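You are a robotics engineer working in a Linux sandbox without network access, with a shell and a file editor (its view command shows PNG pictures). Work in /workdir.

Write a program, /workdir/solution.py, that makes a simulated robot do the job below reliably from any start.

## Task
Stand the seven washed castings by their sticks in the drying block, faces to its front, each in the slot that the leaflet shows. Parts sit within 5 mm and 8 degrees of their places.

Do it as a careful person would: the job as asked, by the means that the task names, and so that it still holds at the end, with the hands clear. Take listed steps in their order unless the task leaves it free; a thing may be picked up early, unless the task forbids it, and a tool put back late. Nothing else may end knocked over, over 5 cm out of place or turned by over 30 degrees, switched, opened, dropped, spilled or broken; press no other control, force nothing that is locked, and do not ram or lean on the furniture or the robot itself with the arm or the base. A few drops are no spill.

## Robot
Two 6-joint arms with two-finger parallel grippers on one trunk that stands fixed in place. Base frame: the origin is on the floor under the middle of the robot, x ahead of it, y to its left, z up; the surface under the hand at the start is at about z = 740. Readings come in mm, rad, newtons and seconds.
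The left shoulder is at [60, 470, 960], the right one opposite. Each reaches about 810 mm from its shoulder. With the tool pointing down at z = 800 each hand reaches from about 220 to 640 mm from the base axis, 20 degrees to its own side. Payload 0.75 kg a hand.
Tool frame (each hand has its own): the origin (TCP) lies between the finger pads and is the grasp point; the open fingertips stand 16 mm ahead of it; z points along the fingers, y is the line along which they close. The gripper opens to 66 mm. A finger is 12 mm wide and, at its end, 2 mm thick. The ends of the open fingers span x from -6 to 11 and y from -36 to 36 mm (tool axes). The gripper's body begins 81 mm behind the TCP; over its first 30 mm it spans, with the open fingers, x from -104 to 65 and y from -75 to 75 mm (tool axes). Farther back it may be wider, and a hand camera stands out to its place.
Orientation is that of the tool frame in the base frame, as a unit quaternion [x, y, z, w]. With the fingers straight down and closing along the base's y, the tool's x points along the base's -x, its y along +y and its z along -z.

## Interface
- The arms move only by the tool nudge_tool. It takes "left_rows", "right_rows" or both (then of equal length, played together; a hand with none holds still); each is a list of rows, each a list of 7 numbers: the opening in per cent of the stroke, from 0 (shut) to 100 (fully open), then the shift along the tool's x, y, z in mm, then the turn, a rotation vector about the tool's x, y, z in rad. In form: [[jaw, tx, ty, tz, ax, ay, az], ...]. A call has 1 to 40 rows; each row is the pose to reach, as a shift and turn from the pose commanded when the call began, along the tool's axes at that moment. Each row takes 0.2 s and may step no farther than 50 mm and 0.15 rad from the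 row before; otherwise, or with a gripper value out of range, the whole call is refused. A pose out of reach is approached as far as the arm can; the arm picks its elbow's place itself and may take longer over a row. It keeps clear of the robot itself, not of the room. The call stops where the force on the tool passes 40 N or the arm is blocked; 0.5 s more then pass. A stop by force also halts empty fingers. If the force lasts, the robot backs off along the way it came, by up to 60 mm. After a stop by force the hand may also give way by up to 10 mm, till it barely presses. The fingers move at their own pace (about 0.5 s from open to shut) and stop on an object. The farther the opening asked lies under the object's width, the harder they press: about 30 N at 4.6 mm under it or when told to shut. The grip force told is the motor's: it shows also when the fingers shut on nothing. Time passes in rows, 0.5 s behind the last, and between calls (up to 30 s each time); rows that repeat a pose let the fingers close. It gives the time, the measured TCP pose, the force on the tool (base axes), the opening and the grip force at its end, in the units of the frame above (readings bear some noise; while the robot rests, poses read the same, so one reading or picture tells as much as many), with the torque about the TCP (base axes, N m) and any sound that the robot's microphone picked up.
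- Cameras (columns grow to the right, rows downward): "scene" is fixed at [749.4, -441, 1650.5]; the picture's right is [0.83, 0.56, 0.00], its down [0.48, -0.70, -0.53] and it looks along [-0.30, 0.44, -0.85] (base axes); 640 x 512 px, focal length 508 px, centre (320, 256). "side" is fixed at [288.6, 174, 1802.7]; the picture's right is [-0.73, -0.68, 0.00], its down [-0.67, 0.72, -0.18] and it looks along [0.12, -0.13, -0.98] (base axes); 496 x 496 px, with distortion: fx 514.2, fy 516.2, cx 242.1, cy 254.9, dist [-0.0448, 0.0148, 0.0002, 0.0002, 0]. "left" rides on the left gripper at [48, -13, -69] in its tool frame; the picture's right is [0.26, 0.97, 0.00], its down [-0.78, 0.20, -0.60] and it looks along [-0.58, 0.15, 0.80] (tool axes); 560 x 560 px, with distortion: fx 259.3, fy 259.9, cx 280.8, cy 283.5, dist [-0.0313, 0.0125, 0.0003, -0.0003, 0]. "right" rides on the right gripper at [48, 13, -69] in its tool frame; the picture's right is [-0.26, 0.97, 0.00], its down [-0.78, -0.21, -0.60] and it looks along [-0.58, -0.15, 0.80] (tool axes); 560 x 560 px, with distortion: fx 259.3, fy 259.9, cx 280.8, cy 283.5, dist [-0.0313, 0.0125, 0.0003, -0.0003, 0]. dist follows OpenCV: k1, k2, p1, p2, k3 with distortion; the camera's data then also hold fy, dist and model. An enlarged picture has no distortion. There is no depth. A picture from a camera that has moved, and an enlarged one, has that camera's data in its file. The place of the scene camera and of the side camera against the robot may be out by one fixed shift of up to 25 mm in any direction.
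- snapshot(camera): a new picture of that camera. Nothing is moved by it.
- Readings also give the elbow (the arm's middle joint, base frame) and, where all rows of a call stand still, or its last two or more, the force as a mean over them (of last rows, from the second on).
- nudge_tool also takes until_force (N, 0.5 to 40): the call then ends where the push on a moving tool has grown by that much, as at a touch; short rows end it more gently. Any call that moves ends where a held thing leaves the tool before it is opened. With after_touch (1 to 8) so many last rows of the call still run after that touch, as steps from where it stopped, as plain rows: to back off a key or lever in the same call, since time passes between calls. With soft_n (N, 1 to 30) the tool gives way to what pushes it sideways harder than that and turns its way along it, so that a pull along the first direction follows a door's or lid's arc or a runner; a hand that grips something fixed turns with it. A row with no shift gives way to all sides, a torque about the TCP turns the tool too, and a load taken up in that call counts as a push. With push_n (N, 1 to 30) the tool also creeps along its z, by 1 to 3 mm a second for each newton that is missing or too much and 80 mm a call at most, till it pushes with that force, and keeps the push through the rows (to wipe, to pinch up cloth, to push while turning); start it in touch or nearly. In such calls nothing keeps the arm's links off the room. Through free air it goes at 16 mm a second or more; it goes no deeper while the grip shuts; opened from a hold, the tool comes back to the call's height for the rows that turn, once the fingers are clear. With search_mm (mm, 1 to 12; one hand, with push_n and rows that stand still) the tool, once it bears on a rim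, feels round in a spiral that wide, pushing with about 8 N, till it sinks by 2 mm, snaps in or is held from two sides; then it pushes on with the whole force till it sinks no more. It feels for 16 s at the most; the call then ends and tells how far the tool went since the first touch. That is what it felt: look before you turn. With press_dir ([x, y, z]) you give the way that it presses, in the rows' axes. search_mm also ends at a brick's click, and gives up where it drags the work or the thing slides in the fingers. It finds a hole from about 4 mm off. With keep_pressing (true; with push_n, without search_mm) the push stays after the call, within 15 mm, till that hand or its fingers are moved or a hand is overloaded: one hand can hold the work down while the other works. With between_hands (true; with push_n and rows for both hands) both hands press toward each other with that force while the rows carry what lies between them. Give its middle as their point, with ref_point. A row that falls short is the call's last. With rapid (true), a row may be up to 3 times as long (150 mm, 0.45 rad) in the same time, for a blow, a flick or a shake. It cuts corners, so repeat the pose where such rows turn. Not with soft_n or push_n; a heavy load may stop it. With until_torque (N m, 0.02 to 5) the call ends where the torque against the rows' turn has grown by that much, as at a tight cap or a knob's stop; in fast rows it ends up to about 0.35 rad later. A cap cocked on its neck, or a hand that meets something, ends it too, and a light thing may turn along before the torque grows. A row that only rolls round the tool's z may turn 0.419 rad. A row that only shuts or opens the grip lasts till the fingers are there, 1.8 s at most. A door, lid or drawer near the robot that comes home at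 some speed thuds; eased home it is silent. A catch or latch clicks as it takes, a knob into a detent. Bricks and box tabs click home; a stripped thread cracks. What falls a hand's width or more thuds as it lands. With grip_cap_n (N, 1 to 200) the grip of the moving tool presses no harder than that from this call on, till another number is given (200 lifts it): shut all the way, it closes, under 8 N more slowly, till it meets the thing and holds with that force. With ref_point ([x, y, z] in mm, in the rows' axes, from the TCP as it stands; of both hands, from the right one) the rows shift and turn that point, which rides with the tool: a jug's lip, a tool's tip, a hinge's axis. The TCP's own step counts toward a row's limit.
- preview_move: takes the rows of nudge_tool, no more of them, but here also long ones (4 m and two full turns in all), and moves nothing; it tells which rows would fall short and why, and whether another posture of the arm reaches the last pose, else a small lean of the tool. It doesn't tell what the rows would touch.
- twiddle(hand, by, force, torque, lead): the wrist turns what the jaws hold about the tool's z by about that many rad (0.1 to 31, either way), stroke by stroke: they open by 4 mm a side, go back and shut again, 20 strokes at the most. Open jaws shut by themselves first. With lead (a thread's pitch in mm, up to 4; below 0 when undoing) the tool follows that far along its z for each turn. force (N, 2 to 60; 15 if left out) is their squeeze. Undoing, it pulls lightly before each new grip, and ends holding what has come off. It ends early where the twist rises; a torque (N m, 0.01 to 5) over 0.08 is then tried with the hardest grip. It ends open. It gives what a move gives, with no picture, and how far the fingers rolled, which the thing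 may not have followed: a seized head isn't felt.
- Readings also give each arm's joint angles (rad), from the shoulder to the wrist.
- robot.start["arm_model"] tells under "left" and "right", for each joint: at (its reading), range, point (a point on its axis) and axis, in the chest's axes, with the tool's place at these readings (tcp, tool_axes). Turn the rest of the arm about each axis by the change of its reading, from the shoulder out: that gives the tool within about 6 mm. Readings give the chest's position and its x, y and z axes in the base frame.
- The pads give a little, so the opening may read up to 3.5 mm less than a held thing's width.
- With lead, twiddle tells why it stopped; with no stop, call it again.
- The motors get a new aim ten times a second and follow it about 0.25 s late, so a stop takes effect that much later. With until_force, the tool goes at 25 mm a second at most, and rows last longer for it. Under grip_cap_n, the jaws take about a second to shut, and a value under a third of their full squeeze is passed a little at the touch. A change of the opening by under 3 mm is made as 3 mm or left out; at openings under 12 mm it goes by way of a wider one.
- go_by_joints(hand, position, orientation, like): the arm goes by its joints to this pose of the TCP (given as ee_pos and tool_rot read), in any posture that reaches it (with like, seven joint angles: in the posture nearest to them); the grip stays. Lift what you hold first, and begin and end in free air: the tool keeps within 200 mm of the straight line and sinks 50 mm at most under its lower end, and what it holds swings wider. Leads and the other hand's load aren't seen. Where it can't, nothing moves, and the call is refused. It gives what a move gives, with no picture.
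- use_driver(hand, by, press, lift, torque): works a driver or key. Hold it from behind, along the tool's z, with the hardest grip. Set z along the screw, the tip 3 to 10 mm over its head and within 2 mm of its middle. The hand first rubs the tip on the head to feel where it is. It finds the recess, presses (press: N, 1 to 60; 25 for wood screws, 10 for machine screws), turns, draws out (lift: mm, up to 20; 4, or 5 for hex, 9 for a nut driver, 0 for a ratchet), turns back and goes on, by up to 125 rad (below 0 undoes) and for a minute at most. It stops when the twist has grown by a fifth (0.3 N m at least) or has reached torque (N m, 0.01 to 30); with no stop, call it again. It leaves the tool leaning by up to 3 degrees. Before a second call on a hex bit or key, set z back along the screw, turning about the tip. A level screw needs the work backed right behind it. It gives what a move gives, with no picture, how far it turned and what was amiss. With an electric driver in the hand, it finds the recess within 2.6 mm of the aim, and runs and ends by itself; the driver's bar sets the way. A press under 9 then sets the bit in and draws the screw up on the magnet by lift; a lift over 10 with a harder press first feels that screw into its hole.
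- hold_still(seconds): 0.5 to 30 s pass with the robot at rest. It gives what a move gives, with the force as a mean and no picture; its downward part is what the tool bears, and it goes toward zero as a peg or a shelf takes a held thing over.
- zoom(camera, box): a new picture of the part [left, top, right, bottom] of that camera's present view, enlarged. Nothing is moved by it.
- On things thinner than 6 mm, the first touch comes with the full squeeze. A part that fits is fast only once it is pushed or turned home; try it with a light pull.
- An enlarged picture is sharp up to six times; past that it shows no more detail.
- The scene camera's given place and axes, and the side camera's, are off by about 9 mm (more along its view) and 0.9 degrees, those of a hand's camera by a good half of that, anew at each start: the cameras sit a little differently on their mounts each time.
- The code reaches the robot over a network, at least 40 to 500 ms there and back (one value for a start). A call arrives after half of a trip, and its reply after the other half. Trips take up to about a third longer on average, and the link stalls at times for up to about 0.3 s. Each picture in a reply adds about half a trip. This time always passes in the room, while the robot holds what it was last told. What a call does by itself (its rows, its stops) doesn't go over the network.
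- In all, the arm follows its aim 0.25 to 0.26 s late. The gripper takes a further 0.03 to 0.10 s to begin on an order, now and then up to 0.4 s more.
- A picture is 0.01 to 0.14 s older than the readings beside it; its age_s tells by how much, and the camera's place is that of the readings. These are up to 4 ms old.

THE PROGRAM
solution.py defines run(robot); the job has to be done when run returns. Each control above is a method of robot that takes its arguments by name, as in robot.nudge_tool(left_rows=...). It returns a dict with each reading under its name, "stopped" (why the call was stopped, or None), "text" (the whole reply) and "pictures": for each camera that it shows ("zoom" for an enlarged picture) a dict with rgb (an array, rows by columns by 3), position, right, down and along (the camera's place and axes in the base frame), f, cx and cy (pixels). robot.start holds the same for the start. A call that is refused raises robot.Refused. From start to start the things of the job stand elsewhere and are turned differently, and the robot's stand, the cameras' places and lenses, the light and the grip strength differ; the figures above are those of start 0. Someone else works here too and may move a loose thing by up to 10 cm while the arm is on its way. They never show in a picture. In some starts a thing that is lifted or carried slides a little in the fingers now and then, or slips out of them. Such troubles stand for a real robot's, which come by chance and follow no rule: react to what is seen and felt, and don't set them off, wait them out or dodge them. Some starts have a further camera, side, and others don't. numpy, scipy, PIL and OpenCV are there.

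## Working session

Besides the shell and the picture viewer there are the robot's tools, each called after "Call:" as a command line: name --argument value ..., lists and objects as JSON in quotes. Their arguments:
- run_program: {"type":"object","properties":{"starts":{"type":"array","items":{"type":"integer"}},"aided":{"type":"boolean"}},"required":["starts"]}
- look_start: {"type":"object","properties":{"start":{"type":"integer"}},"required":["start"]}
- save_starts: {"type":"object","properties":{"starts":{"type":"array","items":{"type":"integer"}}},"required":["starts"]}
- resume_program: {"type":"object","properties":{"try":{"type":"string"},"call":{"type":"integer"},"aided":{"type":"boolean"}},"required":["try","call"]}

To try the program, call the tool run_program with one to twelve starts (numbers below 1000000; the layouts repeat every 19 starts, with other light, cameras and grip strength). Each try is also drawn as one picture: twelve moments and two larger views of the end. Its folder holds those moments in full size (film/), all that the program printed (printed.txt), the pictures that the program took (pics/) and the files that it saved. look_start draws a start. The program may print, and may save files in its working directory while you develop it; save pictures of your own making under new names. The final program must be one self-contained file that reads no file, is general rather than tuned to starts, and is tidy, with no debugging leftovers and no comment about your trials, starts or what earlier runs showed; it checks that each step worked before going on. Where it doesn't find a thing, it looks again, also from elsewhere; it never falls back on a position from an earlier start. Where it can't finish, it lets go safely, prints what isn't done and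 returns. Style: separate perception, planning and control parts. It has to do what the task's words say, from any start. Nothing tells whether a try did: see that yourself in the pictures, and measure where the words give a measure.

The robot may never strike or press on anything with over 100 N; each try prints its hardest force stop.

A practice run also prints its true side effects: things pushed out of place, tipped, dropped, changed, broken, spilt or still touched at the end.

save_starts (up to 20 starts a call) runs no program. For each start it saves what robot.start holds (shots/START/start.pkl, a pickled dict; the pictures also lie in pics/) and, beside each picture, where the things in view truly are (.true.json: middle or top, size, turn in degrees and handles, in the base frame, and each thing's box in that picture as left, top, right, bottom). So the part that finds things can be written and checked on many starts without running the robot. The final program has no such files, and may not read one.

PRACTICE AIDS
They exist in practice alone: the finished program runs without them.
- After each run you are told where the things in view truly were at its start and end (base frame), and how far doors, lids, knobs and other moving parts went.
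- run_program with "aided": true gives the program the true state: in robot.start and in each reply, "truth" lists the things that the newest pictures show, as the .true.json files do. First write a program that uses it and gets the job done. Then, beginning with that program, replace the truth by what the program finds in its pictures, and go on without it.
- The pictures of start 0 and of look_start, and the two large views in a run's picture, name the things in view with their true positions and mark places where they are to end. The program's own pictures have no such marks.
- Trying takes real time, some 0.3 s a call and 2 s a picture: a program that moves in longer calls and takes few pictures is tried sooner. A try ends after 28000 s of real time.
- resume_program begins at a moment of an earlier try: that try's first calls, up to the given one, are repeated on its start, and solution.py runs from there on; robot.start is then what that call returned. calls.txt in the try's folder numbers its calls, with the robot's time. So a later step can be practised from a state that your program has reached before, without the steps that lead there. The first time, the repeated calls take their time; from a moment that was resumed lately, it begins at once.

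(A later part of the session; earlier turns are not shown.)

```bash
cd /workdir; cat src/38_held.py src/36_find.py
```

```text
# ---- the casting in the hand and in its slot -----------------------------------------------------------

# How far a stick's pose is in doubt as the pads close on it, and afterwards, when it can only swing about them.
CLOSING_DOUBT = spread_of((2.0, 1.0, 0.02), np.array([0.1, 0.02, 2.0]) * DEG)
SWING_DOUBT = spread_of((0.03, 0.3, 0.03), np.array([0.3, 3.0, 1.0]) * DEG)
SLIGHT_SWING = 2 * DEG
# At this lean (see lean_of) a held stick points at the camera, and hardly shows.
END_ON = -60 * DEG


def gripped_at(held):
    """How far from its tip the pads hold a stick; held is the casting's pose in the tool frame."""
    return apply(inverse(held), PAD)[0]


def between_pads(held):
    """A stick's pose in the tool frame once the closing pads have centred it and turned it square."""
    along = gripped_at(held)
    point = apply(held, (along, 0, 0)) * (1, 0, 1)
    return frame(point, pointing((0, 0, 0), lean_of(held))[:3, :3].T) @ frame((-along, 0, 0))


def moved_about(pose, along, change):
    """A casting's pose after a change, in its own axes, about a point that far along its stick."""
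    return pose @ frame((along, 0, 0)) @ nudged(np.eye(4), change) @ frame((-along, 0, 0))


def fit_held(view, held, doubt, reaches=(2.5, 1.2, 0.6, 0.3)):
    """Refine a casting's pose in the tool frame from a view, in that frame, of its stick.  None if it isn't there.

    Light and blur make the stick look a little wider or narrower, so its width is left free.
    """
    along = gripped_at(held)
    points, ways = stick_silhouette(along - 4, apply(inverse(held), view.pose[:3, 3]))
    outward, shafts = np.cross(ways, (0, 0, 1)), points[:, 0] > 2 * STICK_HALF_WIDTH

    def model(chosen):
        def edges(change):
            pose = moved_about(held, along, change[:6])
            return apply(pose, (points + change[6] * outward)[chosen]), ways[chosen] @ pose[:3, :3].T, view.pose
        return edges

    groups = [(view, view.rgb, 8, model(chosen)) for chosen in (shafts, ~shafts)]
    change, _, shares = fit_edges(groups, block_diag(doubt, 0.15 ** 2), reaches, noise=0.08)
    trace("held", (change * [1, 1, 1, 57.3, 57.3, 57.3, 1]).round(2), np.round(shares, 2))
    return moved_about(held, along, change[:6]) if shares[0] > 0.5 and shares[1] > 0.35 else None


def still_held(view, held):
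    """A casting's pose in the tool frame if its stick lies as it was gripped, but for a slight swing; else None."""
    found = fit_held(view, held, SWING_DOUBT)
    return found if found is not None and abs(lean_of(found) - lean_of(held)) < SLIGHT_SWING else None


def swung(held, angle):
    return moved_about(held, gripped_at(held), np.r_[0, 0, 0, 0, angle, 0])


def held_alike(held, other):
    """Whether two holds are so alike that a casting is laid down the same way from both."""
    return abs(lean_of(held) - lean_of(other)) < 15 * DEG and abs(gripped_at(held) - gripped_at(other)) < 8


def hold(lean, roll, along, aside):
    """A casting's pose in the tool frame: swung and rolled so, and gripped that far along and beside its stick."""
    return frame(PAD) @ inverse(frame((along, 0, aside), turn((-roll, 0, 0))) @ pointing((0, 0, 0), lean))


def search_held(view, casting):
    """The rough pose of a casting that may have slid, swung or rolled in the fingers."""
    stick = likeness(view, "held stick")

    def support(slopes, pose, shifts):
        eye = apply(inverse(pose), view.pose[:3, 3]) + shifts.mean(axis=0)
        shaft = silhouette(stick_outline(STICK_CLEAN), -STICK_HALF_THICK, STICK_HALF_THICK, 2.0, 0.0, eye, closed=False)
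        points, ways = joined([shaft, silhouette(casting.outline, STICK_HALF_THICK, FACE_Z, 4.0, 0.0, eye)])
        on_stick, points = np.arange(len(points)) < len(shaft[0]), points - shifts[:, None]
        spacing = np.where(on_stick, np.where(np.abs(ways[:, 0]) < 0.999, 1.0, 2.0), 4.0)
        pixels = view.project(apply(pose, points))
        steps = view.project(apply(pose, points + ways)) - pixels
        across = view.sample(slopes[0], pixels) * steps[..., 1:] - view.sample(slopes[1], pixels) * steps[..., :1]
        lengths = np.linalg.norm(steps, axis=-1)
        inside = view.sample(stick, view.project(apply(pose, points + np.cross((0, 0, 2), ways) * (1, 1, 0) - points * (0, 0, 1))))
        edge = np.minimum(np.linalg.norm(across, axis=-1), lengths) * np.where(on_stick, 0.3 + 0.7 * inside, 0.8)
        return ((edge - 0.4 * lengths) * spacing * (view.sample(view.clear, pixels) > 0.99)).sum(axis=1)

    def best(blur, leans, rolls, alongs, asides):
        slopes = [ndimage.gaussian_filter(view.tone * np.float32([0.4, 1, 1]), (blur, blur, 0), order=order) * np.hypot(blur, 1.2) / 0.07
                  for order in ((0, 1, 0), (1, 0, 0))]
        turns = list(itertools.product(leans, rolls))
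        shifts = np.array([(along, 0, aside) for along in alongs for aside in asides])
        scores = np.array([support(slopes, hold(*angles, 0, 0), shifts) for angles in turns])
        angles, shift = np.unravel_index(np.argmax(scores), scores.shape)
        trace("search held", np.round(np.array(turns[angles]) / DEG), shifts[shift, ::2], round(scores.max()))
        return scores.max(), (*turns[angles], *shifts[shift, ::2])

    _, rough = best(1.6, np.arange(-160, 60, 2.0) * DEG, np.array([-12, 0, 12]) * DEG, np.arange(6, 76, 2.0), np.arange(-6, 9, 2.0))
    score, found = best(1.0, *(value + reach * np.linspace(-1, 1, 7) for value, reach in zip(rough, (2.5 * DEG, 6 * DEG, 3, 1.5))))
    return hold(*found) if score > 60 else hold(END_ON, 0.0, 30.0, 0.0)


def goes_into_slot(view, block, casting, pose, high):
    """Whether a view shows a stick's sides at this pose, up to that far from its tip, and the slot's frame whole before it."""
    points, ways = stick_silhouette(high, apply(inverse(pose), view.pose[:3, 3]))
    points, ways = points[points[:, 0] > SLOT_DEPTH + 2], ways[points[:, 0] > SLOT_DEPTH + 2]

    def edges(change):
        moved = moved_about(pose, high, change)
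        return apply(moved, points), ways @ moved[:3, :3].T, view.pose

    doubt = spread_of((0.01, 1.0, 1.0), np.array([0.5, 2.5, 2.0]) * DEG)
    change, _, (share,) = fit_edges([(view, view.rgb, 8, edges)], doubt, (2.0, 1.0, 0.5, 0.3), noise=0.06)
    front, along = edges_of(np.add(casting.slot, [(-SLOT_FRAME_HALF[0], y) for y in (3, -3)]), BLOCK_Z, 0.5, closed=False)
    front = apply(block, front)
    reach = 2.5 * view.focal[0] / np.linalg.norm(front[0] - view.pose[:3, 3])
    steps = edge_points(view, -np.log(view.rgb[..., 0] + 8), front, along @ block[:3, :3].T, reach, 1.5)[2]
    trace("shaft", (change * [1, 1, 1, 57.3, 57.3, 57.3]).round(2), np.round(share, 2), np.percentile(steps, 25).round(2))
    return share > 0.45 and np.percentile(steps, 25) > 0.25


def stands_in_slot(view, block, casting):
    """Whether a view shows the casting's outline where it belongs: upright, and down in its slot."""
    pose = standing(block, casting)
    points, ways = silhouette(casting.outline, STICK_HALF_THICK, FACE_Z, 2.5, 0.8, apply(inverse(pose), view.pose[:3, 3]))

    def edges(change):
        moved = moved_about(pose, SLOT_DEPTH, change)
        return apply(moved, points), ways @ moved[:3, :3].T, view.pose

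    doubt = spread_of((4.0, 1.0, 1.0), np.array([2.0, 1.5, 2.0]) * DEG)
    change, _, (share,) = fit_edges([(view, view.rgb, 15, edges)], doubt, (6.0, 3.0, 1.5, 1.0), noise=0.4)
    trace("standing", (change * [1, 1, 1, 57.3, 57.3, 57.3]).round(2), np.round(share, 2))
    return share > 0.68 and abs(change[0]) < 5 and np.abs(change[3:]).max() < 8 * DEG


def find_standing(views, block):
    """The castings that the views show standing in their slots."""
    def stands(casting):
        outline = apply(standing(block, casting), at_height(along_line(casting.outline, 5.0)[0], FACE_Z))
        best = sorted(views, key=lambda view: abs(view.pose[1, 3] - outline[:, 1].mean()) / 500 - view.sees(outline).mean())
        return any(stands_in_slot(view, block, casting) for view in best[:2])

    return frozenset(filter(stands, CASTINGS))


def find_scene(views, stood):
    """What the views show, or None without the block.  Castings that stood before still do, unless they are seen lying."""
    block = find_block(views, (0, 0), np.array([200, 300]), np.arange(-20, 21, 2) * DEG)
    if block is None:
        return None
    seen = find_standing(views, block)
    hulls = [apply(standing(block, casting), np.vstack(casting_points(casting))) for casting in seen | stood]
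    lying = find_castings([without_things(view, hulls) for view in views], [casting for casting in CASTINGS if casting not in seen])
    return functools.reduce(Scene.with_standing, (seen | stood) - set(lying), Scene(block, lying))


# ---- finding the castings and the block --------------------------------------------------------------

MAP_STEP = 2.0


def top_map(views, colours, z, centre, half):
    """A map of the plane at height z: +1 where the views show a colour, -1 where they don't, 0 where none looks."""
    corner = np.asarray(centre) - half
    cells = np.moveaxis(np.mgrid[:int(2 * half[0] / MAP_STEP), :int(2 * half[1] / MAP_STEP)], 0, -1)
    points = at_height(corner + MAP_STEP * cells, z)
    total, weights = np.zeros(points.shape[:2] + (len(colours),)), np.full(points.shape[:2], 1e-3)
    for view in views:
        weight = view.sees(points) * unit(view.pose[:3, 3] - points)[..., 2] ** 4
        maps = np.stack([likeness(view, colour) for colour in colours], axis=-1)
        total += weight[..., None] * (2 * view.sample(maps, view.project(points)) - 1)
        weights += weight
    return np.float32(total / weights[..., None]), corner


def stencil(patches, channels, yaw):
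    """A pattern that rewards each patch's colour within it and punishes that colour just around it."""
    turned = [np.asarray(outline) @ turn((0, 0, yaw))[:2, :2].T / MAP_STEP for _, outline, _ in patches]
    corner = np.floor(np.vstack(turned).min(axis=0)) - 5
    size = np.int32(np.vstack(turned).max(axis=0) - corner + 6)
    pattern = np.zeros((*size, channels), np.float32)
    for (channel, _, weight), outline in zip(patches, turned):
        fine = cv2.fillPoly(np.zeros(4 * size, np.float32), [np.int32(4 * (outline - corner)[:, ::-1] + 2)], 1)
        inside = cv2.resize(fine, tuple(size[::-1]), interpolation=cv2.INTER_AREA)
        around = cv2.dilate(inside, np.ones((7, 7))) - cv2.dilate(inside, np.ones((2, 2)))
        pattern[..., channel] += weight / 2 * (inside / inside.sum() - around / around.sum())
    return pattern, corner


def best_match(views, patches, z, centre, half, yaws):
    """The level pose at which patches of (colour, outline, weight) match the views best, and how well (up to 1)."""
    colours = sorted({colour for colour, _, _ in patches})
    patches = [(colours.index(colour), outline, weight) for colour, outline, weight in patches]
    extent = np.linalg.norm(np.vstack([outline for _, outline, _ in patches]), axis=1).max() + 16
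    ground, origin = top_map(views, colours, z, centre, np.asarray(half) + extent)
    best = (-1.0, None)
    for yaw in yaws:
        pattern, corner = stencil(patches, len(colours), yaw)
        scores = cv2.matchTemplate(ground, pattern, cv2.TM_CCORR)
        places = origin + MAP_STEP * (np.moveaxis(np.indices(scores.shape), 0, -1) - corner)
        scores[(np.abs(places - centre) > half).any(axis=-1)] = -1
        cell = np.unravel_index(np.argmax(scores), scores.shape)
        if scores[cell] > best[0]:
            best = (scores[cell], flat(*places[cell], yaw))
    return best


def floor_height(points):
    """The height of the table or the board under these points."""
    return np.where((np.abs(points[:, :2]) < BOARD_HALF).all(axis=1), BOARD_Z, TABLE_Z)


def ground_height(points, lying):
    """The height of the table, the board, a rail or one of the lying castings under these points."""
    heights = floor_height(points)
    for outline in rail_outlines():
        heights[((points[:, :2] > outline[0]) & (points[:, :2] < outline[2])).all(axis=1)] = RAIL_Z
    for casting, pose in lying:
        face = apply(pose, at_height(casting.outline, FACE_Z))
        over = [cv2.pointPolygonTest(np.float32(face[:, :2]), point[:2].tolist(), False) > 0 for point in points]
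        heights[over] = face[:, 2].mean()
    return heights


def resting(casting, pose, shift=0.0, lying=()):
    """The pose of a casting that lies face up here, tilted as it would come to rest that much farther along its stick."""
    level = flat(*pose[:2, 3], yaw_of(pose))
    under = np.vstack([at_height(along_line(casting.outline, 3.0)[0], STICK_HALF_THICK),
                       at_height(along_line(stick_outline(STICK_LENGTH), 3.0)[0], -STICK_HALF_THICK)])
    moments = cv2.moments(np.float32(casting.outline))
    balance = 0.88 * moments["m10"] / moments["m00"] + 0.12 * STICK_LENGTH / 2
    ground = ground_height(apply(level, under + (shift, 0, 0)), lying)
    height, pitch, roll = linprog([1, balance, 0], -np.c_[np.ones(len(under)), under[:, :2]], under[:, 2] - ground,
                                  bounds=(None, None)).x
    return level @ frame((0, 0, height), turn((np.arctan(roll), -np.arctan(pitch), 0)))


def tilt_of(pose):
    return np.arccos(np.clip(pose[2, 2], -1, 1))


def silhouette(outline, bottom, top, step, margin, eye, closed=True):
    """Edge points of a plate's outline as seen from eye: on its nearer face, or on the other where its side shows."""
    near, far = (top, bottom) if eye[2] > (top + bottom) / 2 else (bottom, top)
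    points, ways = edges_of(outline, near, step, margin, closed)
    points[np.cross(ways, eye - points)[:, 2] < 0, 2] = far
    return points, ways


def stick_silhouette(length, eye):
    """Edge points of a stick, closer together at its tip."""
    return joined(silhouette(outline, -STICK_HALF_THICK, STICK_HALF_THICK, step, 0.0, eye, closed=False)
                  for outline, step in ((stick_outline(length), 2.0), (stick_outline(length)[4:-4], 0.45)))


def fit_lying(view, casting, pose, reaches):
    """Fit a lying casting's outline and its stick's to a view.  Gives its pose and the shares of both that fit."""
    def model(points, ways):
        return lambda change: (apply(moved_about(pose, 50, change), points), ways @ pose[:3, :3].T, view.pose)

    eye = apply(inverse(pose), view.pose[:3, 3])
    groups = [(view, tint(view, casting.colour), 0.3, model(*silhouette(casting.outline, STICK_HALF_THICK, FACE_Z, 3.0, 0.8, eye))),
              (view, view.tone * np.float32([0.15, 1, 1]), 0.07, model(*stick_silhouette(STICK_CLEAN - 4, eye)))]
    freedom = 0.03 if tilt_of(pose) < 0.2 * DEG and abs(pose[2, 3] - RAIL_Z) < 2 else 1.5
    doubt = spread_of((4, 4, freedom), np.array([freedom, freedom, 4]) * DEG)
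    change, _, shares = fit_edges(groups, doubt, reaches, noise=(0.6, 0.15))
    return moved_about(pose, 50, change), np.array(shares)


def fit_casting(view, casting, pose, lying):
    """Refine a lying casting's pose, trying each way in which it may rest there, also on others.  None if it isn't there."""
    for reaches in ((7.0, 3.5, 2.0), (3.0, 1.5, 0.8, 0.6)):
        starts = []
        for under, shift in itertools.product(((), lying), (0, -5, 5)):
            start = resting(casting, pose, shift, under)
            if all(np.linalg.norm(difference(start, other)[3:]) > 2 * DEG for other in starts):
                starts.append(start)
        fits = [fit_lying(view, casting, start, reaches) for start in starts]
        pose, shares = max(fits, key=lambda fit: fit[1] @ (0.3, 1) - 0.15 * (tilt_of(fit[0]) > 3 * DEG))
    trace("fit casting", pose[:3, 3].round(1), (turn_vector(pose[:3, :3]) / DEG).round(1), [np.round(f[1], 2) for f in fits])
    return pose if shares[1] > 0.45 else None


def match_casting(views, casting, centre, half, yaws):
    """How well a casting, face up with its stick's tip within half of centre, matches the views at best, and where."""
    patches = [(casting.colour, casting.outline, 0.55), ("stick", stick_outline(STICK_CLEAN), 0.35),
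               ("wash", rectangle((casting.stick_top - 9, 0), np.array([8, STICK_HALF_WIDTH])), 0.1)]
    score, pose = best_match(views, patches, RAIL_Z + 3, centre, half, yaws)
    trace("match", casting.name, round(score, 2), pose[:2, 3], round(yaw_of(pose) / DEG))
    return score, resting(casting, pose, -3)


def without_things(view, things):
    """A view in which things, each given by points of its hull, count as unseen."""
    view = view.at(view.pose)
    view.clear = view.clear.copy()
    for points in things:
        cv2.fillConvexPoly(view.clear, cv2.convexHull(np.int32(view.project(points))), 0)
    return view


def find_castings(views, castings):
    """The poses of those of these castings that the views show lying, the surest taken first."""
    found = {}
    for yaws, least in ((np.arange(-24, 25, 4), 0.58), (np.arange(0, 360, 5), 0.42)):
        matches = {}
        while len(found) < len(castings):
            for casting in set(castings) - set(found) - set(matches):
                matches[casting] = match_casting(views, casting, (0, 0), BOARD_HALF + (110, 80), yaws * DEG)
            casting = max(matches, key=lambda casting: matches[casting][0])
            score, pose = matches.pop(casting)
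            if score < least:
                break
            found[casting] = pose
            views = [without_things(view, [apply(pose, at_height(casting.outline, FACE_Z)),
                                           apply(pose, at_height(stick_outline(casting.stick_top), 0.0))]) for view in views]
            matches = {other: match for other, match in matches.items() if np.linalg.norm(match[1][:2, 3] - pose[:2, 3]) > 60}
    return found


def joined(edges):
    return tuple(np.vstack(column) for column in zip(*edges))


def dot_of(casting):
    return np.add(casting.slot, (0, DOT_OFFSET))


def block_groups(view, block, poses):
    """The groups for fit_edges that show the block; poses(change) gives the block's pose and the camera's."""
    eye, top = apply(inverse(block), view.pose[:3, 3]), BLOCK_Z + MARK_THICKNESS
    frames = joined(silhouette(rectangle(casting.slot, SLOT_FRAME_HALF), BLOCK_Z, top, 1.2, 0.8, eye) for casting in CASTINGS)
    dots = joined(edges_of(circle(dot_of(casting), DOT_RADIUS / np.cos(np.pi / 28), count=29), top, 9.0, closed=False)
                  for casting in CASTINGS)
    rim = edges_of(rectangle((0, 0), BLOCK_HALF), BLOCK_Z, 5.0, 3.0)

    def model(points, ways):
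        shown = view.sees(apply(block, points))

        def edges(change):
            pose, camera = poses(change)
            return apply(pose, points[shown]), ways[shown] @ pose[:3, :3].T, camera
        return edges if shown.sum() > 8 else None

    groups = [(view, -view.rgb[..., 0], 10, model(*frames)), (view, view.rgb, 15, model(*dots)), (view, view.rgb, 15, model(*rim))]
    return [group for group in groups if group[3] is not None]


def search_block_marks(view, block, reach):
    """The shift of the camera, within reach (x, y, z), at which the slots' frames and dots best cover their colours."""
    marks = []
    for casting in CASTINGS:
        ring = [along_line(rectangle(casting.slot, SLOT_FRAME_HALF + out), 12.0)[0] for out in (-1.3, 2.5)]
        marks += [("frame", *ring), (casting.colour + " dot", *(circle(dot_of(casting), r, count=7)[1:] for r in (4.5, 10.0)))]
    maps = {colour: likeness(view, colour) * view.clear for colour in {"block", *(mark[0] for mark in marks)}}

    def scores(shifts):
        def cover(colour, points):
            return view.sample(maps[colour], view.project(apply(block, at_height(points, BLOCK_Z)) - shifts[:, None])).mean(axis=1)
        return sum(cover(colour, inside) * cover("block", around) for colour, inside, around in marks)

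    best = np.zeros(3)
    for half, step in ((np.asarray(reach), np.array([3.0, 2.5, 1.5])), (np.full(3, 3.0), np.full(3, 0.6))):
        shifts = best + np.array(list(itertools.product(*(np.arange(-h, h + s, s) for h, s in zip(half, step)))))
        found = scores(shifts)
        best = shifts[np.argmax(found)]
    trace("block marks", best, found.max())
    return best if found.max() > 0.9 else None


def locate_at_block(view, block, doubt):
    """The camera's pose from the marks on the block, and its covariance.  doubt is that of the view's own pose."""
    start = view.pose
    if np.sqrt(np.diag(doubt)[:3].max()) > 1.5:
        shift = search_block_marks(view, block, np.clip(5 * np.sqrt(np.diag(doubt)[:3]), 6, 22))
        if shift is None:
            return None
        start = nudged(start, np.r_[shift, 0, 0, 0])
    groups = block_groups(view.at(start), block, lambda change: (block, nudged(start, change)))
    if len(groups) < 2:
        return None
    change, spread, shares = fit_edges(groups, 4 * doubt + spread_of(1.0, 0.3 * DEG), (3.0, 2.0, 1.2, 0.7, 0.5), noise=0.12)
    trace("block shares", np.round(shares, 2))
    return (nudged(start, change), 9 * spread) if np.mean(shares[:2]) > 0.35 else None


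def match_block(views, centre, half, yaws):
    """The block's rough pose, or None."""
    patches = [("block", rectangle((0, 0), BLOCK_HALF), 0.6)]
    patches += [("block", rectangle(casting.slot, SLOT_FRAME_HALF), -0.03) for casting in CASTINGS]
    patches += [("brick", circle(dot_of(casting), DOT_RADIUS), 0.06)
                for casting in CASTINGS if casting.colour == "brick"]
    score, pose = best_match(views, patches, BLOCK_Z, centre, half, yaws)
    trace("match block", score)
    return pose if score > 0.08 else None


def find_block(views, centre, half, yaws):
    """The block's pose from views whose own poses are known, or None."""
    pose = match_block(views, centre, half, yaws)
    if pose is None:
        return None
    groups = [group for view in views for group in block_groups(view, pose, lambda c, view=view: (nudged(pose, c), view.pose))]
    if not groups:
        return None
    change, _, shares = fit_edges(groups, spread_of((5, 5, 0.05), np.array([1e-3, 1e-3, 2]) * DEG), (5.0, 2.5, 1.5), noise=0.5)
    trace("block shares", np.round(shares, 2))
    return nudged(pose, change) if np.median(shares) > 0.5 else None
```

```bash
cd /workdir; cat src/45_room.py src/50_plan.py
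```

```text
def standing(block, casting, height=-SLOT_DEPTH, before=0.0):
    """A casting's pose with the face to the block's front and the stick's tip that high over, and before, its slot."""
    return block @ frame((casting.slot[0] - before, casting.slot[1], BLOCK_Z + height), turn((0, -np.pi / 2, 0)))


def lean_of(held):
    """The tool's lean at which a casting that is held like this lies level."""
    return np.arctan2(-held[2, 0], -held[0, 0])


def grip_pose(pose, along, lean, pad=PAD):
    """The tool's pose that pinches a lying stick's edges that far from its tip.

    The fingertips stay off the board, unless the stick lies too low for that.
    """
    tool = pose @ pointing((along, 0, 0), lean) @ frame(-pad)
    tips = apply(tool, np.vstack([on_finger(FINGER_OUTLINE, GRIP_OPENING, side) for side in (1, -1)]))
    floor = floor_height(tips).max()
    lowest = np.clip(apply(pose, (along, 0, 0))[2] - 3.5, floor, floor + TIP_CLEARANCE)
    return tool @ frame((0, 0, max(0.0, lowest - tips[:, 2].min()) / tool[2, 2]))


def grip_depth(held):
    """How far out towards the fingertips a stick is held."""
    return apply(held, (gripped_at(held), 0, 0))[2]


def backed(tool, height, slope=0.55):
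    """The tool's pose on its way up from a stick: it draws back towards the stick's tip as it rises."""
    back = unit(np.cross((0, 0, 1), tool[:3, 1]))
    return nudged(tool, np.r_[slope * max(0.0, height - 18) * back + (0, 0, height), 0, 0, 0])


def line_between(*poses):
    """Poses, close together, on the straight lines through these."""
    line = []
    for start, end in zip(poses, poses[1:]):
        change = difference(end, start)
        count = int(max(np.linalg.norm(change[:3]) / 20, np.linalg.norm(change[3:]) / 0.12)) + 1
        line += [nudged(start, change * (k + 1) / count) for k in range(count)]
    return line


class Piece:
    """A convex part of the hand or its load, and the room that it needs."""

    def __init__(self, corners, room):
        hull = ConvexHull(corners)
        self.corners, self.room = hull.points[hull.vertices], room
        self.planes = np.unique(hull.equations.round(4), axis=0)

    def gap(self, points):
        return (points @ self.planes[:, :3].T + self.planes[:, 3]).max(axis=1).min(initial=np.inf) - self.room


@functools.lru_cache(None)
def hand_pieces(opening):
    def corners(sections):
        return np.array([(x, y, z) for z, *spans in sections for x in spans[:2] for y in spans[2:]], float)
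    return ([Piece(on_finger(corners(sections), opening, side), room) for room, sections in FINGER_PIECES for side in (1, -1)]
            + [Piece(corners(sections), room) for room, sections in HAND_PIECES])


@functools.lru_cache(None)
def casting_points(casting):
    """Points on a casting's outline, at its back and its face, and then on its stick."""
    outline = along_line(casting.outline, 5.0)[0]
    return (np.vstack([at_height(outline, z) for z in (STICK_HALF_THICK, FACE_Z)]),
            at_height(along_line(rectangle((STICK_LENGTH / 2, 0), np.array([STICK_LENGTH / 2, STICK_HALF_WIDTH])), 4.0)[0], 0.0))


def load_piece(casting, *holds):
    """The space that a casting takes up in the tool frame if it is held in any of these ways."""
    return Piece(np.vstack([apply(held, np.vstack(casting_points(casting))) for held in holds]), 0.0)


@functools.lru_cache(None)
def fixed_points():
    """Points on the rails and the board's rim, and on the block in its own frame."""
    rails = np.vstack([at_height(along_line(rectangle((0, 0), BOARD_HALF), 8.0)[0], BOARD_Z - 1),
                       *(at_height(along_line(outline, 4.0)[0], RAIL_Z) for outline in rail_outlines())])
    rings = [(0, 0), (0, 13), (0, 26), (13, 0), (26, 0), (39, 0)]
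    return rails, np.vstack([at_height(along_line(rectangle((0, 0), BLOCK_HALF - inset), 7.0)[0], BLOCK_Z - depth)
                             for inset, depth in rings])


@dataclass
class Scene:
    """Where the block and the castings are, as far as known, and which of the castings stand in their slots."""
    block: np.ndarray
    poses: dict
    done: frozenset = frozenset()

    def with_pose(self, casting, pose):
        return Scene(self.block, {**self.poses, casting: pose}, self.done - {casting})

    def with_standing(self, casting):
        return Scene(self.block, {**self.poses, casting: standing(self.block, casting)}, self.done | {casting})

    def without(self, casting):
        return Scene(self.block, {c: pose for c, pose in self.poses.items() if c != casting}, self.done - {casting})

    def lying(self):
        return [(casting, pose) for casting, pose in self.poses.items() if casting not in self.done]

    def obstacles(self):
        rails, block = fixed_points()
        return np.vstack([rails, apply(self.block, block),
                          *(apply(pose, np.vstack(casting_points(casting))) for casting, pose in self.poses.items())])


def spare_room(arm, tool, pieces, obstacles):
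    """How much more room than they need the pieces have, with the tool at this pose."""
    near = apply(inverse(tool), obstacles[np.abs(obstacles[:, 1] - tool[1, 3]) < 170])
    corners = apply(tool, np.vstack([piece.corners for piece in pieces]))
    rooms = np.concatenate([np.full(len(piece.corners), piece.room) for piece in pieces])
    in_base = apply(inverse(arm.base()), corners)
    over_stand = np.maximum(in_base[:, 0] - STAND_X, in_base[:, 2] - STAND_Z)
    return min((np.minimum(corners[:, 2] + 1 - floor_height(corners), over_stand) - rooms).min(), *(piece.gap(near) for piece in pieces))


def passable(arm, tools, pieces, obstacles):
    """Whether the arm reaches all these poses with room for its hand."""
    return (all(arm.spare_reach(tool) > SPARE_REACH for tool in tools)
            and all(spare_room(arm, tool, pieces, obstacles) > 0 for tool in tools)
            and all(arm.solve(tool) is not None for tool in tools))


def route(arm, goal, pieces, obstacles):
    """A way to the goal, straight or over the things in between; None if there is none."""
    start = arm.pose()
    wanted = min(15.0, *(spare_room(arm, tool, pieces, obstacles) - 3 for tool in (start, goal)))
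    for height, back in itertools.product((0, 40, 90, 150), (0, 50)):
        detour = np.r_[-back, 0, height, 0, 0, 0]
        line = line_between(start, nudged(start, detour), nudged(goal, detour), goal)
        if all(spare_room(arm, tool, pieces, obstacles) > wanted and arm.solve(tool) is not None for tool in line):
            return line
    return None


# ---- choosing the next move --------------------------------------------------------------------------

@dataclass
class Move:
    """An arm takes a casting by its stick and puts it in its slot or, given a rest, down on the rails."""
    arm: "Arm"
    casting: Casting
    along: float
    lean: float
    cost: float
    rest: np.ndarray = None

    def tool(self, pose):
        return grip_pose(pose, self.along, self.lean)


def grips(arms, casting, pose, alongs, leans):
    """The grips within reach, the best first: near the first along and lean, deep between the pads, not at full stretch."""
    moves = []
    for along, lean in itertools.product(alongs, np.array(leans) * DEG):
        tool = grip_pose(pose, along, lean)
        depth = grip_depth(inverse(tool) @ pose)
        cost = ((along - alongs[0]) / (alongs[1] - alongs[0])) ** 2 + ((lean - leans[0] * DEG) / (leans[1] - leans[0]) / DEG) ** 2 / 2 + (depth - PAD[2]) / 2
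        cost += (depth > FIRM_GRIP) * (4 + abs(lean) / (3 * DEG))
        for arm in arms:
            spare = arm.spare_reach(tool)
            if spare > SPARE_REACH and depth < SHALLOWEST_GRIP:
                moves.append(Move(arm, casting, along, lean, cost + max(0.0, 25 - spare) / 15))
    return sorted(moves, key=lambda move: move.cost)


def can_come_down(scene, arm, casting, tool, pose):
    """Whether the hand can come down to this pose, at the stick of a casting that lies at pose, and go up again."""
    obstacles = np.vstack([scene.obstacles, apply(pose, casting_points(casting)[0])])
    return passable(arm, [backed(tool, height) for height in (0, 18, 45, 75, HOVER)], hand_pieces(GRIP_OPENING), obstacles)


def way_up(scene, arm, tool):
    """Where a lift from this pose ends: as straight above it as there is room for, so that the load stays over the rails."""
    for slope in (0.0, 0.15, 0.3):
        if passable(arm, [backed(tool, height, slope) for height in (45, 75, HOVER)], hand_pieces(GRIP_OPENING), scene.obstacles):
            return backed(tool, HOVER, slope)
    return backed(tool, HOVER)


def can_stand(scene, arm, casting, held):
    """Whether the arm can stand a casting that it holds like this in its slot."""
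    tools = [standing(scene.block, casting, *stage) @ inverse(held) for stage in ((-SLOT_DEPTH, 0), (10, 0), SLOT_LOOKS[0])]
    return (STANDING_GRIP[0] < gripped_at(held) < STANDING_GRIP[1] and 0 < lean_of(held) < 38 * DEG and grip_depth(held) < FIRM_GRIP
            and passable(arm, tools, hand_pieces(GRIP_OPENING), scene.obstacles))


def direct_move(scene, arms, casting, pose, alongs=(50, 45, 55, 60), leans=(25, 21, 17, 13, 29)):
    """The best move that takes a casting from this pose straight to its slot, or None."""
    return next((move for move in grips(arms, casting, pose, alongs, leans)
                 if can_stand(scene, move.arm, casting, inverse(move.tool(pose)) @ pose)
                 and can_come_down(scene, move.arm, casting, move.tool(pose), pose)), None)


def still_fits(scene, move, planned):
    """Whether a move that was planned for a casting at one pose can be made where the casting lies now."""
    pose, others = scene.poses[move.casting], scene.without(move.casting)
    change, tool = difference(pose, planned), move.tool(pose)
    if np.linalg.norm(change[:3]) < 4 and np.linalg.norm(change[3:]) < 3 * DEG:
        return True
    return grip_depth(inverse(tool) @ pose) < SHALLOWEST_GRIP and can_come_down(others, move.arm, move.casting, tool, pose)


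def free_rests(scene, casting, near_y, yaws=(0, 12, -12, 22, -22)):
    """The poses at which a casting can lie on the rails, each with a cost: small if straight and clear of other things."""
    others = at_height(scene.obstacles[len(fixed_points()[0]):, :2], RAIL_Z + FACE_Z / 2)
    body, rests = load_piece(casting, np.eye(4)), []
    for (near, far, right, left), yaw in itertools.product(RAILS, np.array(yaws) * DEG):
        for y in np.arange(right + 10, left - 9, 10.0):
            pose = flat(far, y, yaw, RAIL_Z + STICK_HALF_THICK) @ frame((-REST_REACH, 0, 0))
            inside = min(y - right, left - y, pose[1, 3] - right, left - pose[1, 3], 25.0)
            if inside > 8:
                gap = min(25.0, body.gap(apply(inverse(pose), others[np.abs(others[:, 1] - y) < 110]) * (1, 1, 0)))
                if gap > 7:
                    rests.append((abs(yaw) / (15 * DEG) + (25 - gap) / 10 + (25 - inside) / 20 + abs(y - near_y) / 800, pose))
    return rests


def useful_rests(scene, arms, casting, rests):
    """Those rests from which a casting can go straight to its slot, the best first, with their costs raised by that move's."""
    level = flat(0, 0, 0, RAIL_Z + STICK_HALF_THICK)
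    options = []
    for arm, (along, lean) in itertools.product(arms, ((50, 25), (50, 21), (50, 17), (45, 17), (45, 13))):
        tool = inverse(level) @ grip_pose(level, along, lean * DEG)
        if can_stand(scene, arm, casting, inverse(tool)):
            spares = [arm.spare_reach(pose @ tool) for _, pose in rests]
            options += [(cost + (25 - lean) ** 2 / 32 + max(0.0, 30 - spare) / 15, arm, pose, pose @ tool)
                        for (cost, pose), spare in zip(rests, spares) if spare > SPARE_REACH + 5]
    for cost, arm, pose, tool in sorted(options, key=lambda option: option[0]):
        if can_come_down(scene, arm, casting, tool, pose):
            yield cost, pose


def carrying_move(scene, arms, casting, pose, rests):
    """The move that takes a casting from this pose to the first of these (cost, rest) that it can reach, or None."""
    moves = grips(arms, casting, pose, (50, 34, 58, 42, 26), (10, 25, 0, -10, -20, -30))
    checked = functools.lru_cache(None)(lambda k: can_come_down(scene, moves[k].arm, casting, moves[k].tool(pose), pose))
    for cost, rest in itertools.islice(rests, 40):
        for k, move in enumerate(moves):
            if checked(k) and can_come_down(scene, move.arm, casting, move.tool(rest), rest):
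                return replace(move, cost=RELAY_COST + move.cost / 2 + cost, rest=rest)
    return None


def lowering(casting, held, rest, lean, first_lean):
    """The tool's poses that lay a held casting on a rest, and end with this lean.

    A casting that hangs down is first set, at first_lean, with its far end on the mat beyond the far rail.
    The hand then lowers the stick about that end.
    """
    along, end = gripped_at(held), max(x for x, _ in casting.outline)
    swing, steepest = min(0.0, lean_of(held) - lean), max(0.0, first_lean - lean_of(held))
    way = []
    for share in np.linspace(1.2, 0, 2 + int(steepest / (8 * DEG))):
        tilt = share * steepest
        pose = moved_about(rest, end, np.r_[np.sin(tilt) * np.array([(REST_REACH + 18 - end), 0, -14]), 0, tilt, 0])
        way.append(grip_pose(pose, along, lean + share * swing, apply(held, (along, 0, 0))))
    return way


def way_down(scene, arms, arm, casting, held, rest=None):
    """Where an arm can lay down a casting that it holds like this, and the tool's poses on the way; or None."""
    rests = sorted(free_rests(scene, casting, arm.pose()[1, 3], yaws=(0,)), key=lambda rated: rated[0])
    choices = itertools.chain([] if rest is None else [(0, rest)], useful_rests(scene, arms, casting, rests), rests)
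    level = np.clip(lean_of(held), -30 * DEG, 30 * DEG)
    for steepest, (_, pose), tilt, short in itertools.product((55, 80), choices, (0, -10, 10, -20, 20, -35), (0, 3, 7)):
        lean = level + tilt * DEG
        way = lowering(casting, held, raised(pose, short), lean, min(lean, lean_of(held) + steepest * DEG))
        if (passable(arm, [*way[::-1], raised(way[0], 40)], hand_pieces(GRIP_OPENING), scene.obstacles)
                and can_come_down(scene, arm, casting, way[-1], pose)):
            return pose, way
    return None


def best_move(scene, arms, casting):
    """The move that brings a casting to its slot, or that leaves it ready for that; None if there is none."""
    pose, others = scene.poses[casting], scene.without(casting)
    moves = [direct_move(others, arms, casting, pose)]
    if moves[0] is None or moves[0].cost > RELAY_COST + 1:
        moves.append(carrying_move(others, arms, casting, pose, useful_rests(others, arms, casting, free_rests(others, casting, pose[1, 3]))))
    return min(filter(None, moves), key=lambda move: move.cost, default=None)


def room_making_move(scene, arms, due):
    """A move along the rails after which some casting can be brought to its slot, or None."""
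    for casting in due:
        others = scene.without(casting)
        for rest in free_rests(others, casting, 0.0, yaws=(0,))[::2]:
            move = carrying_move(others, arms, casting, scene.poses[casting], [rest])
            if move and any(best_move(scene.with_pose(casting, move.rest), arms, other) for other in due):
                return move
    return None


def next_move(scene, arms, due):
    """The first move of the cheapest order in which these castings can be stood up; None if there is none."""
    due = [casting for casting in due if casting in scene.poses]

    @functools.lru_cache(None)
    def cheapest(left):
        after = functools.reduce(Scene.with_standing, set(due) - left, scene)
        best = (100.0 * len(left), None)
        for move in sorted(filter(None, (best_move(after, arms, casting) for casting in due if casting in left)),
                           key=lambda move: move.cost):
            if move.cost < best[0] - 1 and move.cost + cheapest(left - {move.casting})[0] < best[0] - 1:
                best = (move.cost + cheapest(left - {move.casting})[0], move)
        return best

    return cheapest(frozenset(due))[1] or room_making_move(scene, arms, due)
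```

```bash
cd /workdir; cat src/60_arm.py; cat dev.py; cat lg.sh; cat t11.py
```

```text
# ======================================================================================================
# Control
# ======================================================================================================

# How far each joint comes to rest from its aim after turning forward (first row) and back: unloaded, and per kg m.
SLACK = np.array([[-2.2, -5.3, -2.0, -1.4, -3.0, -2.8], [3.4, 11.3, 17.0, 1.7, 3.4, 3.6]]) / 1000
SAG = np.array([[0, 10.4, 0, 153, 150, 0], [0, 38.6, 0, 153, 150, 0]]) / 1000
RUN_UP = np.array([7, 14, 12, 14, 14, 14]) / 1000
SHAKE = np.array([4.5, 0, 12, 7, 9, 7]) / 1000
SHOULDER = np.array([0, 1.0, 0, 0, 0, 0])
PICTURE_SIZE = 560
GENTLE_GRIP, FULL_GRIP = 4.0, 200.0


class Trouble(Exception):
    """A step that didn't work."""


class Arm:
    """One arm with its hand and camera.

    Its readings are some degrees off, so it keeps an estimate of the base's place in the world and of each joint's
    offset, which every look at the mat or the block improves.  Its joints stick, so each aim is set off by the slack
    that the joint is known to have.
    """

    def __init__(self, robot, side):
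        self.robot, self.side = robot, side
        self.sign = 1 if side == "left" else -1
        self.chain = Chain(robot.start["arm_model"][side], robot.start["chest position"])
        self.joints = np.array(robot.start[f"{side}_joint angles"])[Chain.USED]
        self.read(robot.start)
        self.aim, self.trim = self.joints, np.zeros((2, 6))
        self.jaws, self.load = FULL_OPENING, None
        self.lens = View(robot.start["pictures"][side], np.eye(4))
        self.told_mount = inverse(self.chain.pose(self.joints)) @ picture_pose(robot.start["pictures"][side])
        self.mount = self.told_mount
        self.cast = None
        self.state = np.r_[-420.0, np.zeros(9)]
        self.doubt = np.diag(np.r_[60, 60, 3, np.array([3, 1.5, 2, 2, 3, 2, 2]) * DEG] ** 2)

    # ---- where the arm is ----

    def read(self, reply):
        told = frame(reply[f"{self.side}_ee_pos"], Rotation.from_quat(reply[f"{self.side}_tool_rot"]).as_matrix())
        self.joints = self.chain.polish(told, np.array(reply[f"{self.side}_joint angles"])[Chain.USED])
        self.opening, self.force = reply[f"{self.side}_opening"], np.array(reply[f"{self.side}_contact_force"])

    def base(self, state=None):
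        x, y, z, yaw = (self.state if state is None else state)[:4]
        return flat(x, y, yaw, z)

    def pose_at(self, joints, state=None):
        state = self.state if state is None else state
        return self.base(state) @ self.chain.pose(joints + state[4:])

    def pose(self):
        return self.pose_at(self.joints)

    def own_side(self, x, y, z, lean):
        """A pose in the base frame, with y counted to this arm's side and the lean in degrees."""
        return pointing((x, self.sign * y, z), lean * DEG)

    def solve(self, pose):
        """The joint readings at which the tool is at this pose, or None."""
        joints = self.chain.solve(inverse(self.base()) @ pose)
        return None if joints is None else joints - self.state[4:]

    def spare_reach(self, pose):
        return self.chain.spare_reach(inverse(self.base()) @ pose)

    def camera_slopes(self, state):
        camera = self.pose_at(self.joints, state) @ self.mount
        return camera, derivative(lambda s: difference(self.pose_at(self.joints, s) @ self.mount, camera), state,
                                  np.r_[np.full(3, 0.1), np.full(7, 1e-4)])

    def camera_doubt(self):
        slopes = self.camera_slopes(self.state)[1]
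        return slopes @ self.doubt @ slopes.T

    def learn(self, seen, noise):
        """Take in a measured pose of the camera, unless it is beyond belief."""
        state = self.state
        for _ in range(3):
            camera, slopes = self.camera_slopes(state)
            surprise = difference(seen, camera) + slopes @ (state - self.state)
            firmness = np.linalg.inv(slopes @ self.doubt @ slopes.T + noise)
            gain = self.doubt @ slopes.T @ firmness
            state = self.state + gain @ surprise
        trace("learn", self.side, (surprise * [1, 1, 1, 57.3, 57.3, 57.3]).round(2), round(surprise @ firmness @ surprise), (np.sqrt(np.diag(noise)) * [1, 1, 1, 57.3, 57.3, 57.3]).round(2))
        trace("fix", self.side, self.joints, seen, noise, self.mount)
        if surprise @ firmness @ surprise > 30:
            return False
        self.state, self.doubt = state, self.doubt - gain @ slopes @ self.doubt
        return True

    # ---- looking ----

    def box_around(self, points, margin=12):
        """The square part of the camera's picture that shows these points of the world."""
        pixels = np.clip(self.lens.at(self.pose() @ self.mount).project(points), 0, PICTURE_SIZE)
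        size = np.clip(np.ptp(pixels, axis=0).max() + 2 * margin, 94, PICTURE_SIZE)
        corner = np.clip((pixels.min(axis=0) + pixels.max(axis=0) - size) / 2, 0, PICTURE_SIZE - size)
        return [int(value) for value in (*corner, *(corner + size))]

    def picture(self, box=None):
        if box is None:
            picture = self.robot.snapshot(camera=self.side)["pictures"][self.side]
        else:
            picture = self.robot.zoom(camera=self.side, box=box)["pictures"]["zoom"]
        self.joints = self.chain.polish(picture_pose(picture) @ inverse(self.told_mount), self.joints)
        trace("picture", self, picture)
        return picture

    def look(self, box=None):
        view = View(self.picture(box), self.pose() @ self.mount)
        hide_fingers(view, self.mount, self.opening)
        set_tones(view, mat_colour(view) if self.cast is None else self.cast)
        return view

    def placed(self, view):
        """A view taken where the arm stands, at the camera's pose as it is now estimated."""
        return view.at(self.pose() @ self.mount)

    def fix_on_mat(self, view):
        """Learn where the arm is from a view of the mat."""
        found = locate_on_board(view, self.camera_doubt())
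        return found is not None and self.learn(found[0], found[1] + spread_of(0.1, 0.03 * DEG))

    # ---- moving ----

    def call(self, control, **arguments):
        try:
            reply = control(**arguments)
        except self.robot.Refused as refusal:
            raise Trouble(f"the {self.side} arm refused to move: {refusal}") from refusal
        self.read(reply)
        return reply

    def play(self, aims, **options):
        """Command these joint aims, one a row, and complain if the robot stops."""
        poses = [self.chain.pose(aim) for aim in (self.aim, *aims)]
        steps = [np.linalg.norm(difference(b, a).reshape(2, 3), axis=1) / (45, 0.135) for a, b in zip(poses, poses[1:])]
        aims = np.vstack([np.linspace(a, b, int(step.max()) + 2)[1:] for a, b, step in zip((self.aim, *aims), aims, steps)])
        for batch in np.split(aims, range(40, len(aims), 40)):
            before, start = self.joints, inverse(self.chain.pose(self.aim))
            rows = [[100 * self.jaws / FULL_OPENING, *step[:3, 3].tolist(), *turn_vector(step[:3, :3]).tolist()]
                    for step in (start @ self.chain.pose(aim) for aim in batch)]
            reply = self.call(self.robot.nudge_tool, **{f"{self.side}_rows": rows}, **options)
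            self.aim = self.joints if reply["stopped"] else batch[-1]
            self.doubt[4:, 4:] += np.diag((0.7 * DEG) ** 2 * np.abs(self.joints - before) + (0.02 * DEG) ** 2)
            trace("play", self, reply)
            if reply["stopped"]:
                raise Trouble(f"the {self.side} arm was stopped: {reply['stopped']}")

    def aim_for(self, joints, ways):
        """The aim at which the joints come to rest here, after turning forward (1) or back (-1); 0 is in between."""
        forward, back = SLACK + SAG * self.chain.loads(joints) + self.trim
        return joints - (forward + back) / 2 - ways * (forward - back) / 2

    def follow(self, path, pace, touching=False):
        """Go along a path of joint readings, at most pace mm a row.  In free air, learn from how the joints miss its end."""
        path = np.array([self.joints, *paced(self.chain, [self.joints, *path], pace)])
        rows = np.arange(len(path))
        turns = path[np.minimum(rows + 2, rows[-1])] - path[np.maximum(rows - 3, 0)]
        aims = [self.aim_for(joints, np.tanh(turning / 0.002)) for joints, turning in zip(path, turns)]
        self.play(aims + aims[-1:])
        trace("follow", self.side, path[-1], turns[-1], self.joints, self.aim, self.trim, touching)
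        if not touching:
            slid = np.array([turns[-1], -turns[-1]]) > 0.005
            self.trim = np.clip(self.trim + 0.7 * slid * (self.joints - path[-1]), -0.012, 0.012)

    def joints_for(self, pose):
        joints = self.solve(pose)
        if joints is None:
            raise Trouble(f"the {self.side} arm can't reach that far")
        return joints

    def travel(self, poses, pace=30.0, touching=False):
        """Go through these poses by the joints."""
        self.follow([self.joints_for(pose) for pose in poses], pace, touching)

    def slide(self, *poses, pace=10.0, touching=False):
        """Go straight through these poses."""
        self.travel(line_between(self.pose(), *poses), pace, touching)

    def home_in(self, goal, near_enough):
        """Come down to the goal with a run-up of every joint, again and again till near_enough() says so."""
        joints = self.joints_for(goal)
        turns = joints - self.joints_for(raised(goal, 8))
        for _ in range(8):
            self.follow([joints - np.sign(turns) * np.maximum(np.abs(turns), RUN_UP)], 8)
            self.follow([joints], 6)
            if near_enough():
                return True
        return False

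    def shoulder_way(self, point):
        """How a point of the tool moves for each rad that the shoulder alone bends forward."""
        return (apply(self.pose_at(self.joints + 0.001 * SHOULDER), point) - apply(self.pose(), point)) / 0.001

    def bow(self, point, drop):
        """Lower a point of the tool by the shoulder alone.  The other joints stay stuck, so its way is exactly known."""
        self.play([self.aim - SHOULDER * drop / self.shoulder_way(point)[2]] * 2)

    def bow_to(self, height, slack):
        """Bow until the tool is no more than slack over this height.  Gives whether it got there."""
        for _ in range(4):
            if self.pose()[2, 3] < height + slack:
                break
            self.bow(np.zeros(3), self.pose()[2, 3] - height)
        trace("bow to", round(self.pose()[2, 3] - height, 1))
        return self.pose()[2, 3] < height + slack

    def press(self, goal):
        """Press down towards a pose.  All joints but the shoulder shake, so that they give way to what guides the load."""
        aim = self.aim_for(self.joints_for(goal), SHOULDER)
        self.play([aim + side * SHAKE for side in (0, 1, 1, -1, -1, 1, 1, -1, -1, 0, 0)])

    def relax(self):
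        """Stop pressing on whatever the hand touches."""
        self.play([self.aim_for(self.joints, 0)] * 2)

    def holds_something(self):
        return self.jaws == 0 and self.opening > 0.5

    def set_jaws(self, opening, rows=1):
        self.jaws = opening
        self.play([self.aim] * rows)

    def pinch(self):
        """Shut the fingers gently, since a knock would roll a stick between them, and only then firmly."""
        self.jaws = 0
        self.play([self.aim] * 5, grip_cap_n=GENTLE_GRIP)
        self.play([self.aim] * 2, grip_cap_n=FULL_GRIP)

    def let_go(self, opening):
        self.load = None
        self.set_jaws(opening, 2)

    def set_down(self, height, opening):
        """The last way to be rid of a load: go straight down until it touches, or the tool is at this height, and let go."""
        while self.pose()[2, 3] > height + 5:
            last = self.pose()[2, 3]
            self.slide(raised(self.pose(), max(height - last, -12)), pace=4, touching=True)
            if self.pose()[2, 3] > last - 3:
                break
        self.relax()
        self.let_go(opening)

    def regain_aim(self):
        """After a stop the robot's aim is only roughly known; a move by the joints makes it known again."""
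        self.jump(self.chain.pose(self.joints))

    def jump(self, pose):
        """Go by the joints to a pose of the base frame, in free air."""
        joints = self.chain.solve(pose)
        if joints is None:
            raise Trouble(f"the {self.side} arm can't reach that far")
        self.call(self.robot.go_by_joints, hand=self.side, position=pose[:3, 3].tolist(),
                  orientation=Rotation.from_matrix(pose[:3, :3]).as_quat().tolist(), like=np.insert(joints, 2, 0.0).tolist())
        self.aim = joints


# ---- development hooks ----
import pickle as _pickle, time as _time
np.set_printoptions(suppress=True, linewidth=220, precision=2)
_LOG, _TXT, _N = [], open("log.txt", "w"), [0]


def trace(*w):
    if w[0] == "picture":
        arm, p = w[1], w[2]; _N[0] += 1
        cv2.imwrite(f"p{_N[0]:03d}.png", p["rgb"][..., ::-1])
        _LOG.append(("picture", _N[0], arm.side, {k: v for k, v in p.items() if k != "rgb"}, arm.pose(), arm.mount, arm.opening, arm.cast, arm.joints, arm.camera_doubt()))
        print(f"  [p{_N[0]:03d} {arm.side} f={p['f']:.0f} tcp {arm.pose()[:3, 3].round(1)}]", file=_TXT)
    elif w[0] == "play":
        arm, r = w[1], w[2]; h = arm.side
        print(f"  t={r['t']} {h} tcp {arm.pose()[:3, 3].round(1)} o {arm.opening} F {r[h + '_contact_force']} e {(1e3 * (arm.joints - arm.aim)).round().astype(int)} {r['stopped'] or ''} {r.get('sound') or r.get('sounds') or ''}", file=_TXT)
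        _LOG.append(("play", h, {k: v for k, v in r.items() if k != "pictures"}, arm.aim, arm.joints))
    elif w[0] in ("fix", "follow", "keep"):
        _LOG.append(w)
        if w[0] == "follow": print("      miss", (1e3 * (w[4] - w[2])).round().astype(int), "turn", (1e3 * w[3]).round().astype(int), file=_TXT)
    else:
        print(*w, file=_TXT)
        if str(w[0]).startswith("EVENT"): print(_N[0], " ".join(map(str, w))[6:70])
    _TXT.flush()


_run = run


def run(robot):
    try:
        _run(robot)
        p = robot.snapshot(camera="scene")["pictures"]["scene"]; cv2.imwrite("end_scene.png", p["rgb"][..., ::-1])
    finally:
        _pickle.dump(_LOG, open("log.pkl", "wb"))
#!/bin/bash
# lg.sh run from to : log between pictures
sed -n "/\[p$(printf %03d $2) /,/\[p$(printf %03d $3) /p" runs/$1/log.txt | cut -c1-${4:-140}
import sys,time
from rl import *
import sol
sol.trace=lambda *w: print('   ',*w) if w[0]=='search held' else None
ims=[]
for arg in sys.argv[1:]:
    name,n,k=arg.split(':'); n=int(n); k=int(k); r=Run(name); held=None
    for e in r.log:
        if e[0]=='keep' and e[1]=='held': held=e[2]
        if e[0]=='picture' and e[1]==n: break
    v=r.view(n).at(e[5]); print(arg,'f',round(e[3]['f']),end=''); f=search_held(v,CASTINGS[k]); im=bgr(v)
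    if f is not None: dots(im,v.project(apply(f,edges_of(stick_outline(gripped_at(f)-5),0,3,closed=False)[0])),r=0.8)
    dots(im,v.project(apply(f,edges_of(CASTINGS[k].outline,1,3)[0])),(255,255,0),0.8)
    dots(im,v.project(held[:3,3]),(0,0,255),2)
    ims.append(im[:360,100:460])
cv2.imwrite('v/a.png',np.vstack([np.hstack((ims+[ims[0]*0]*3)[k:k+4]) for k in range(0,len(ims),4)]))
```

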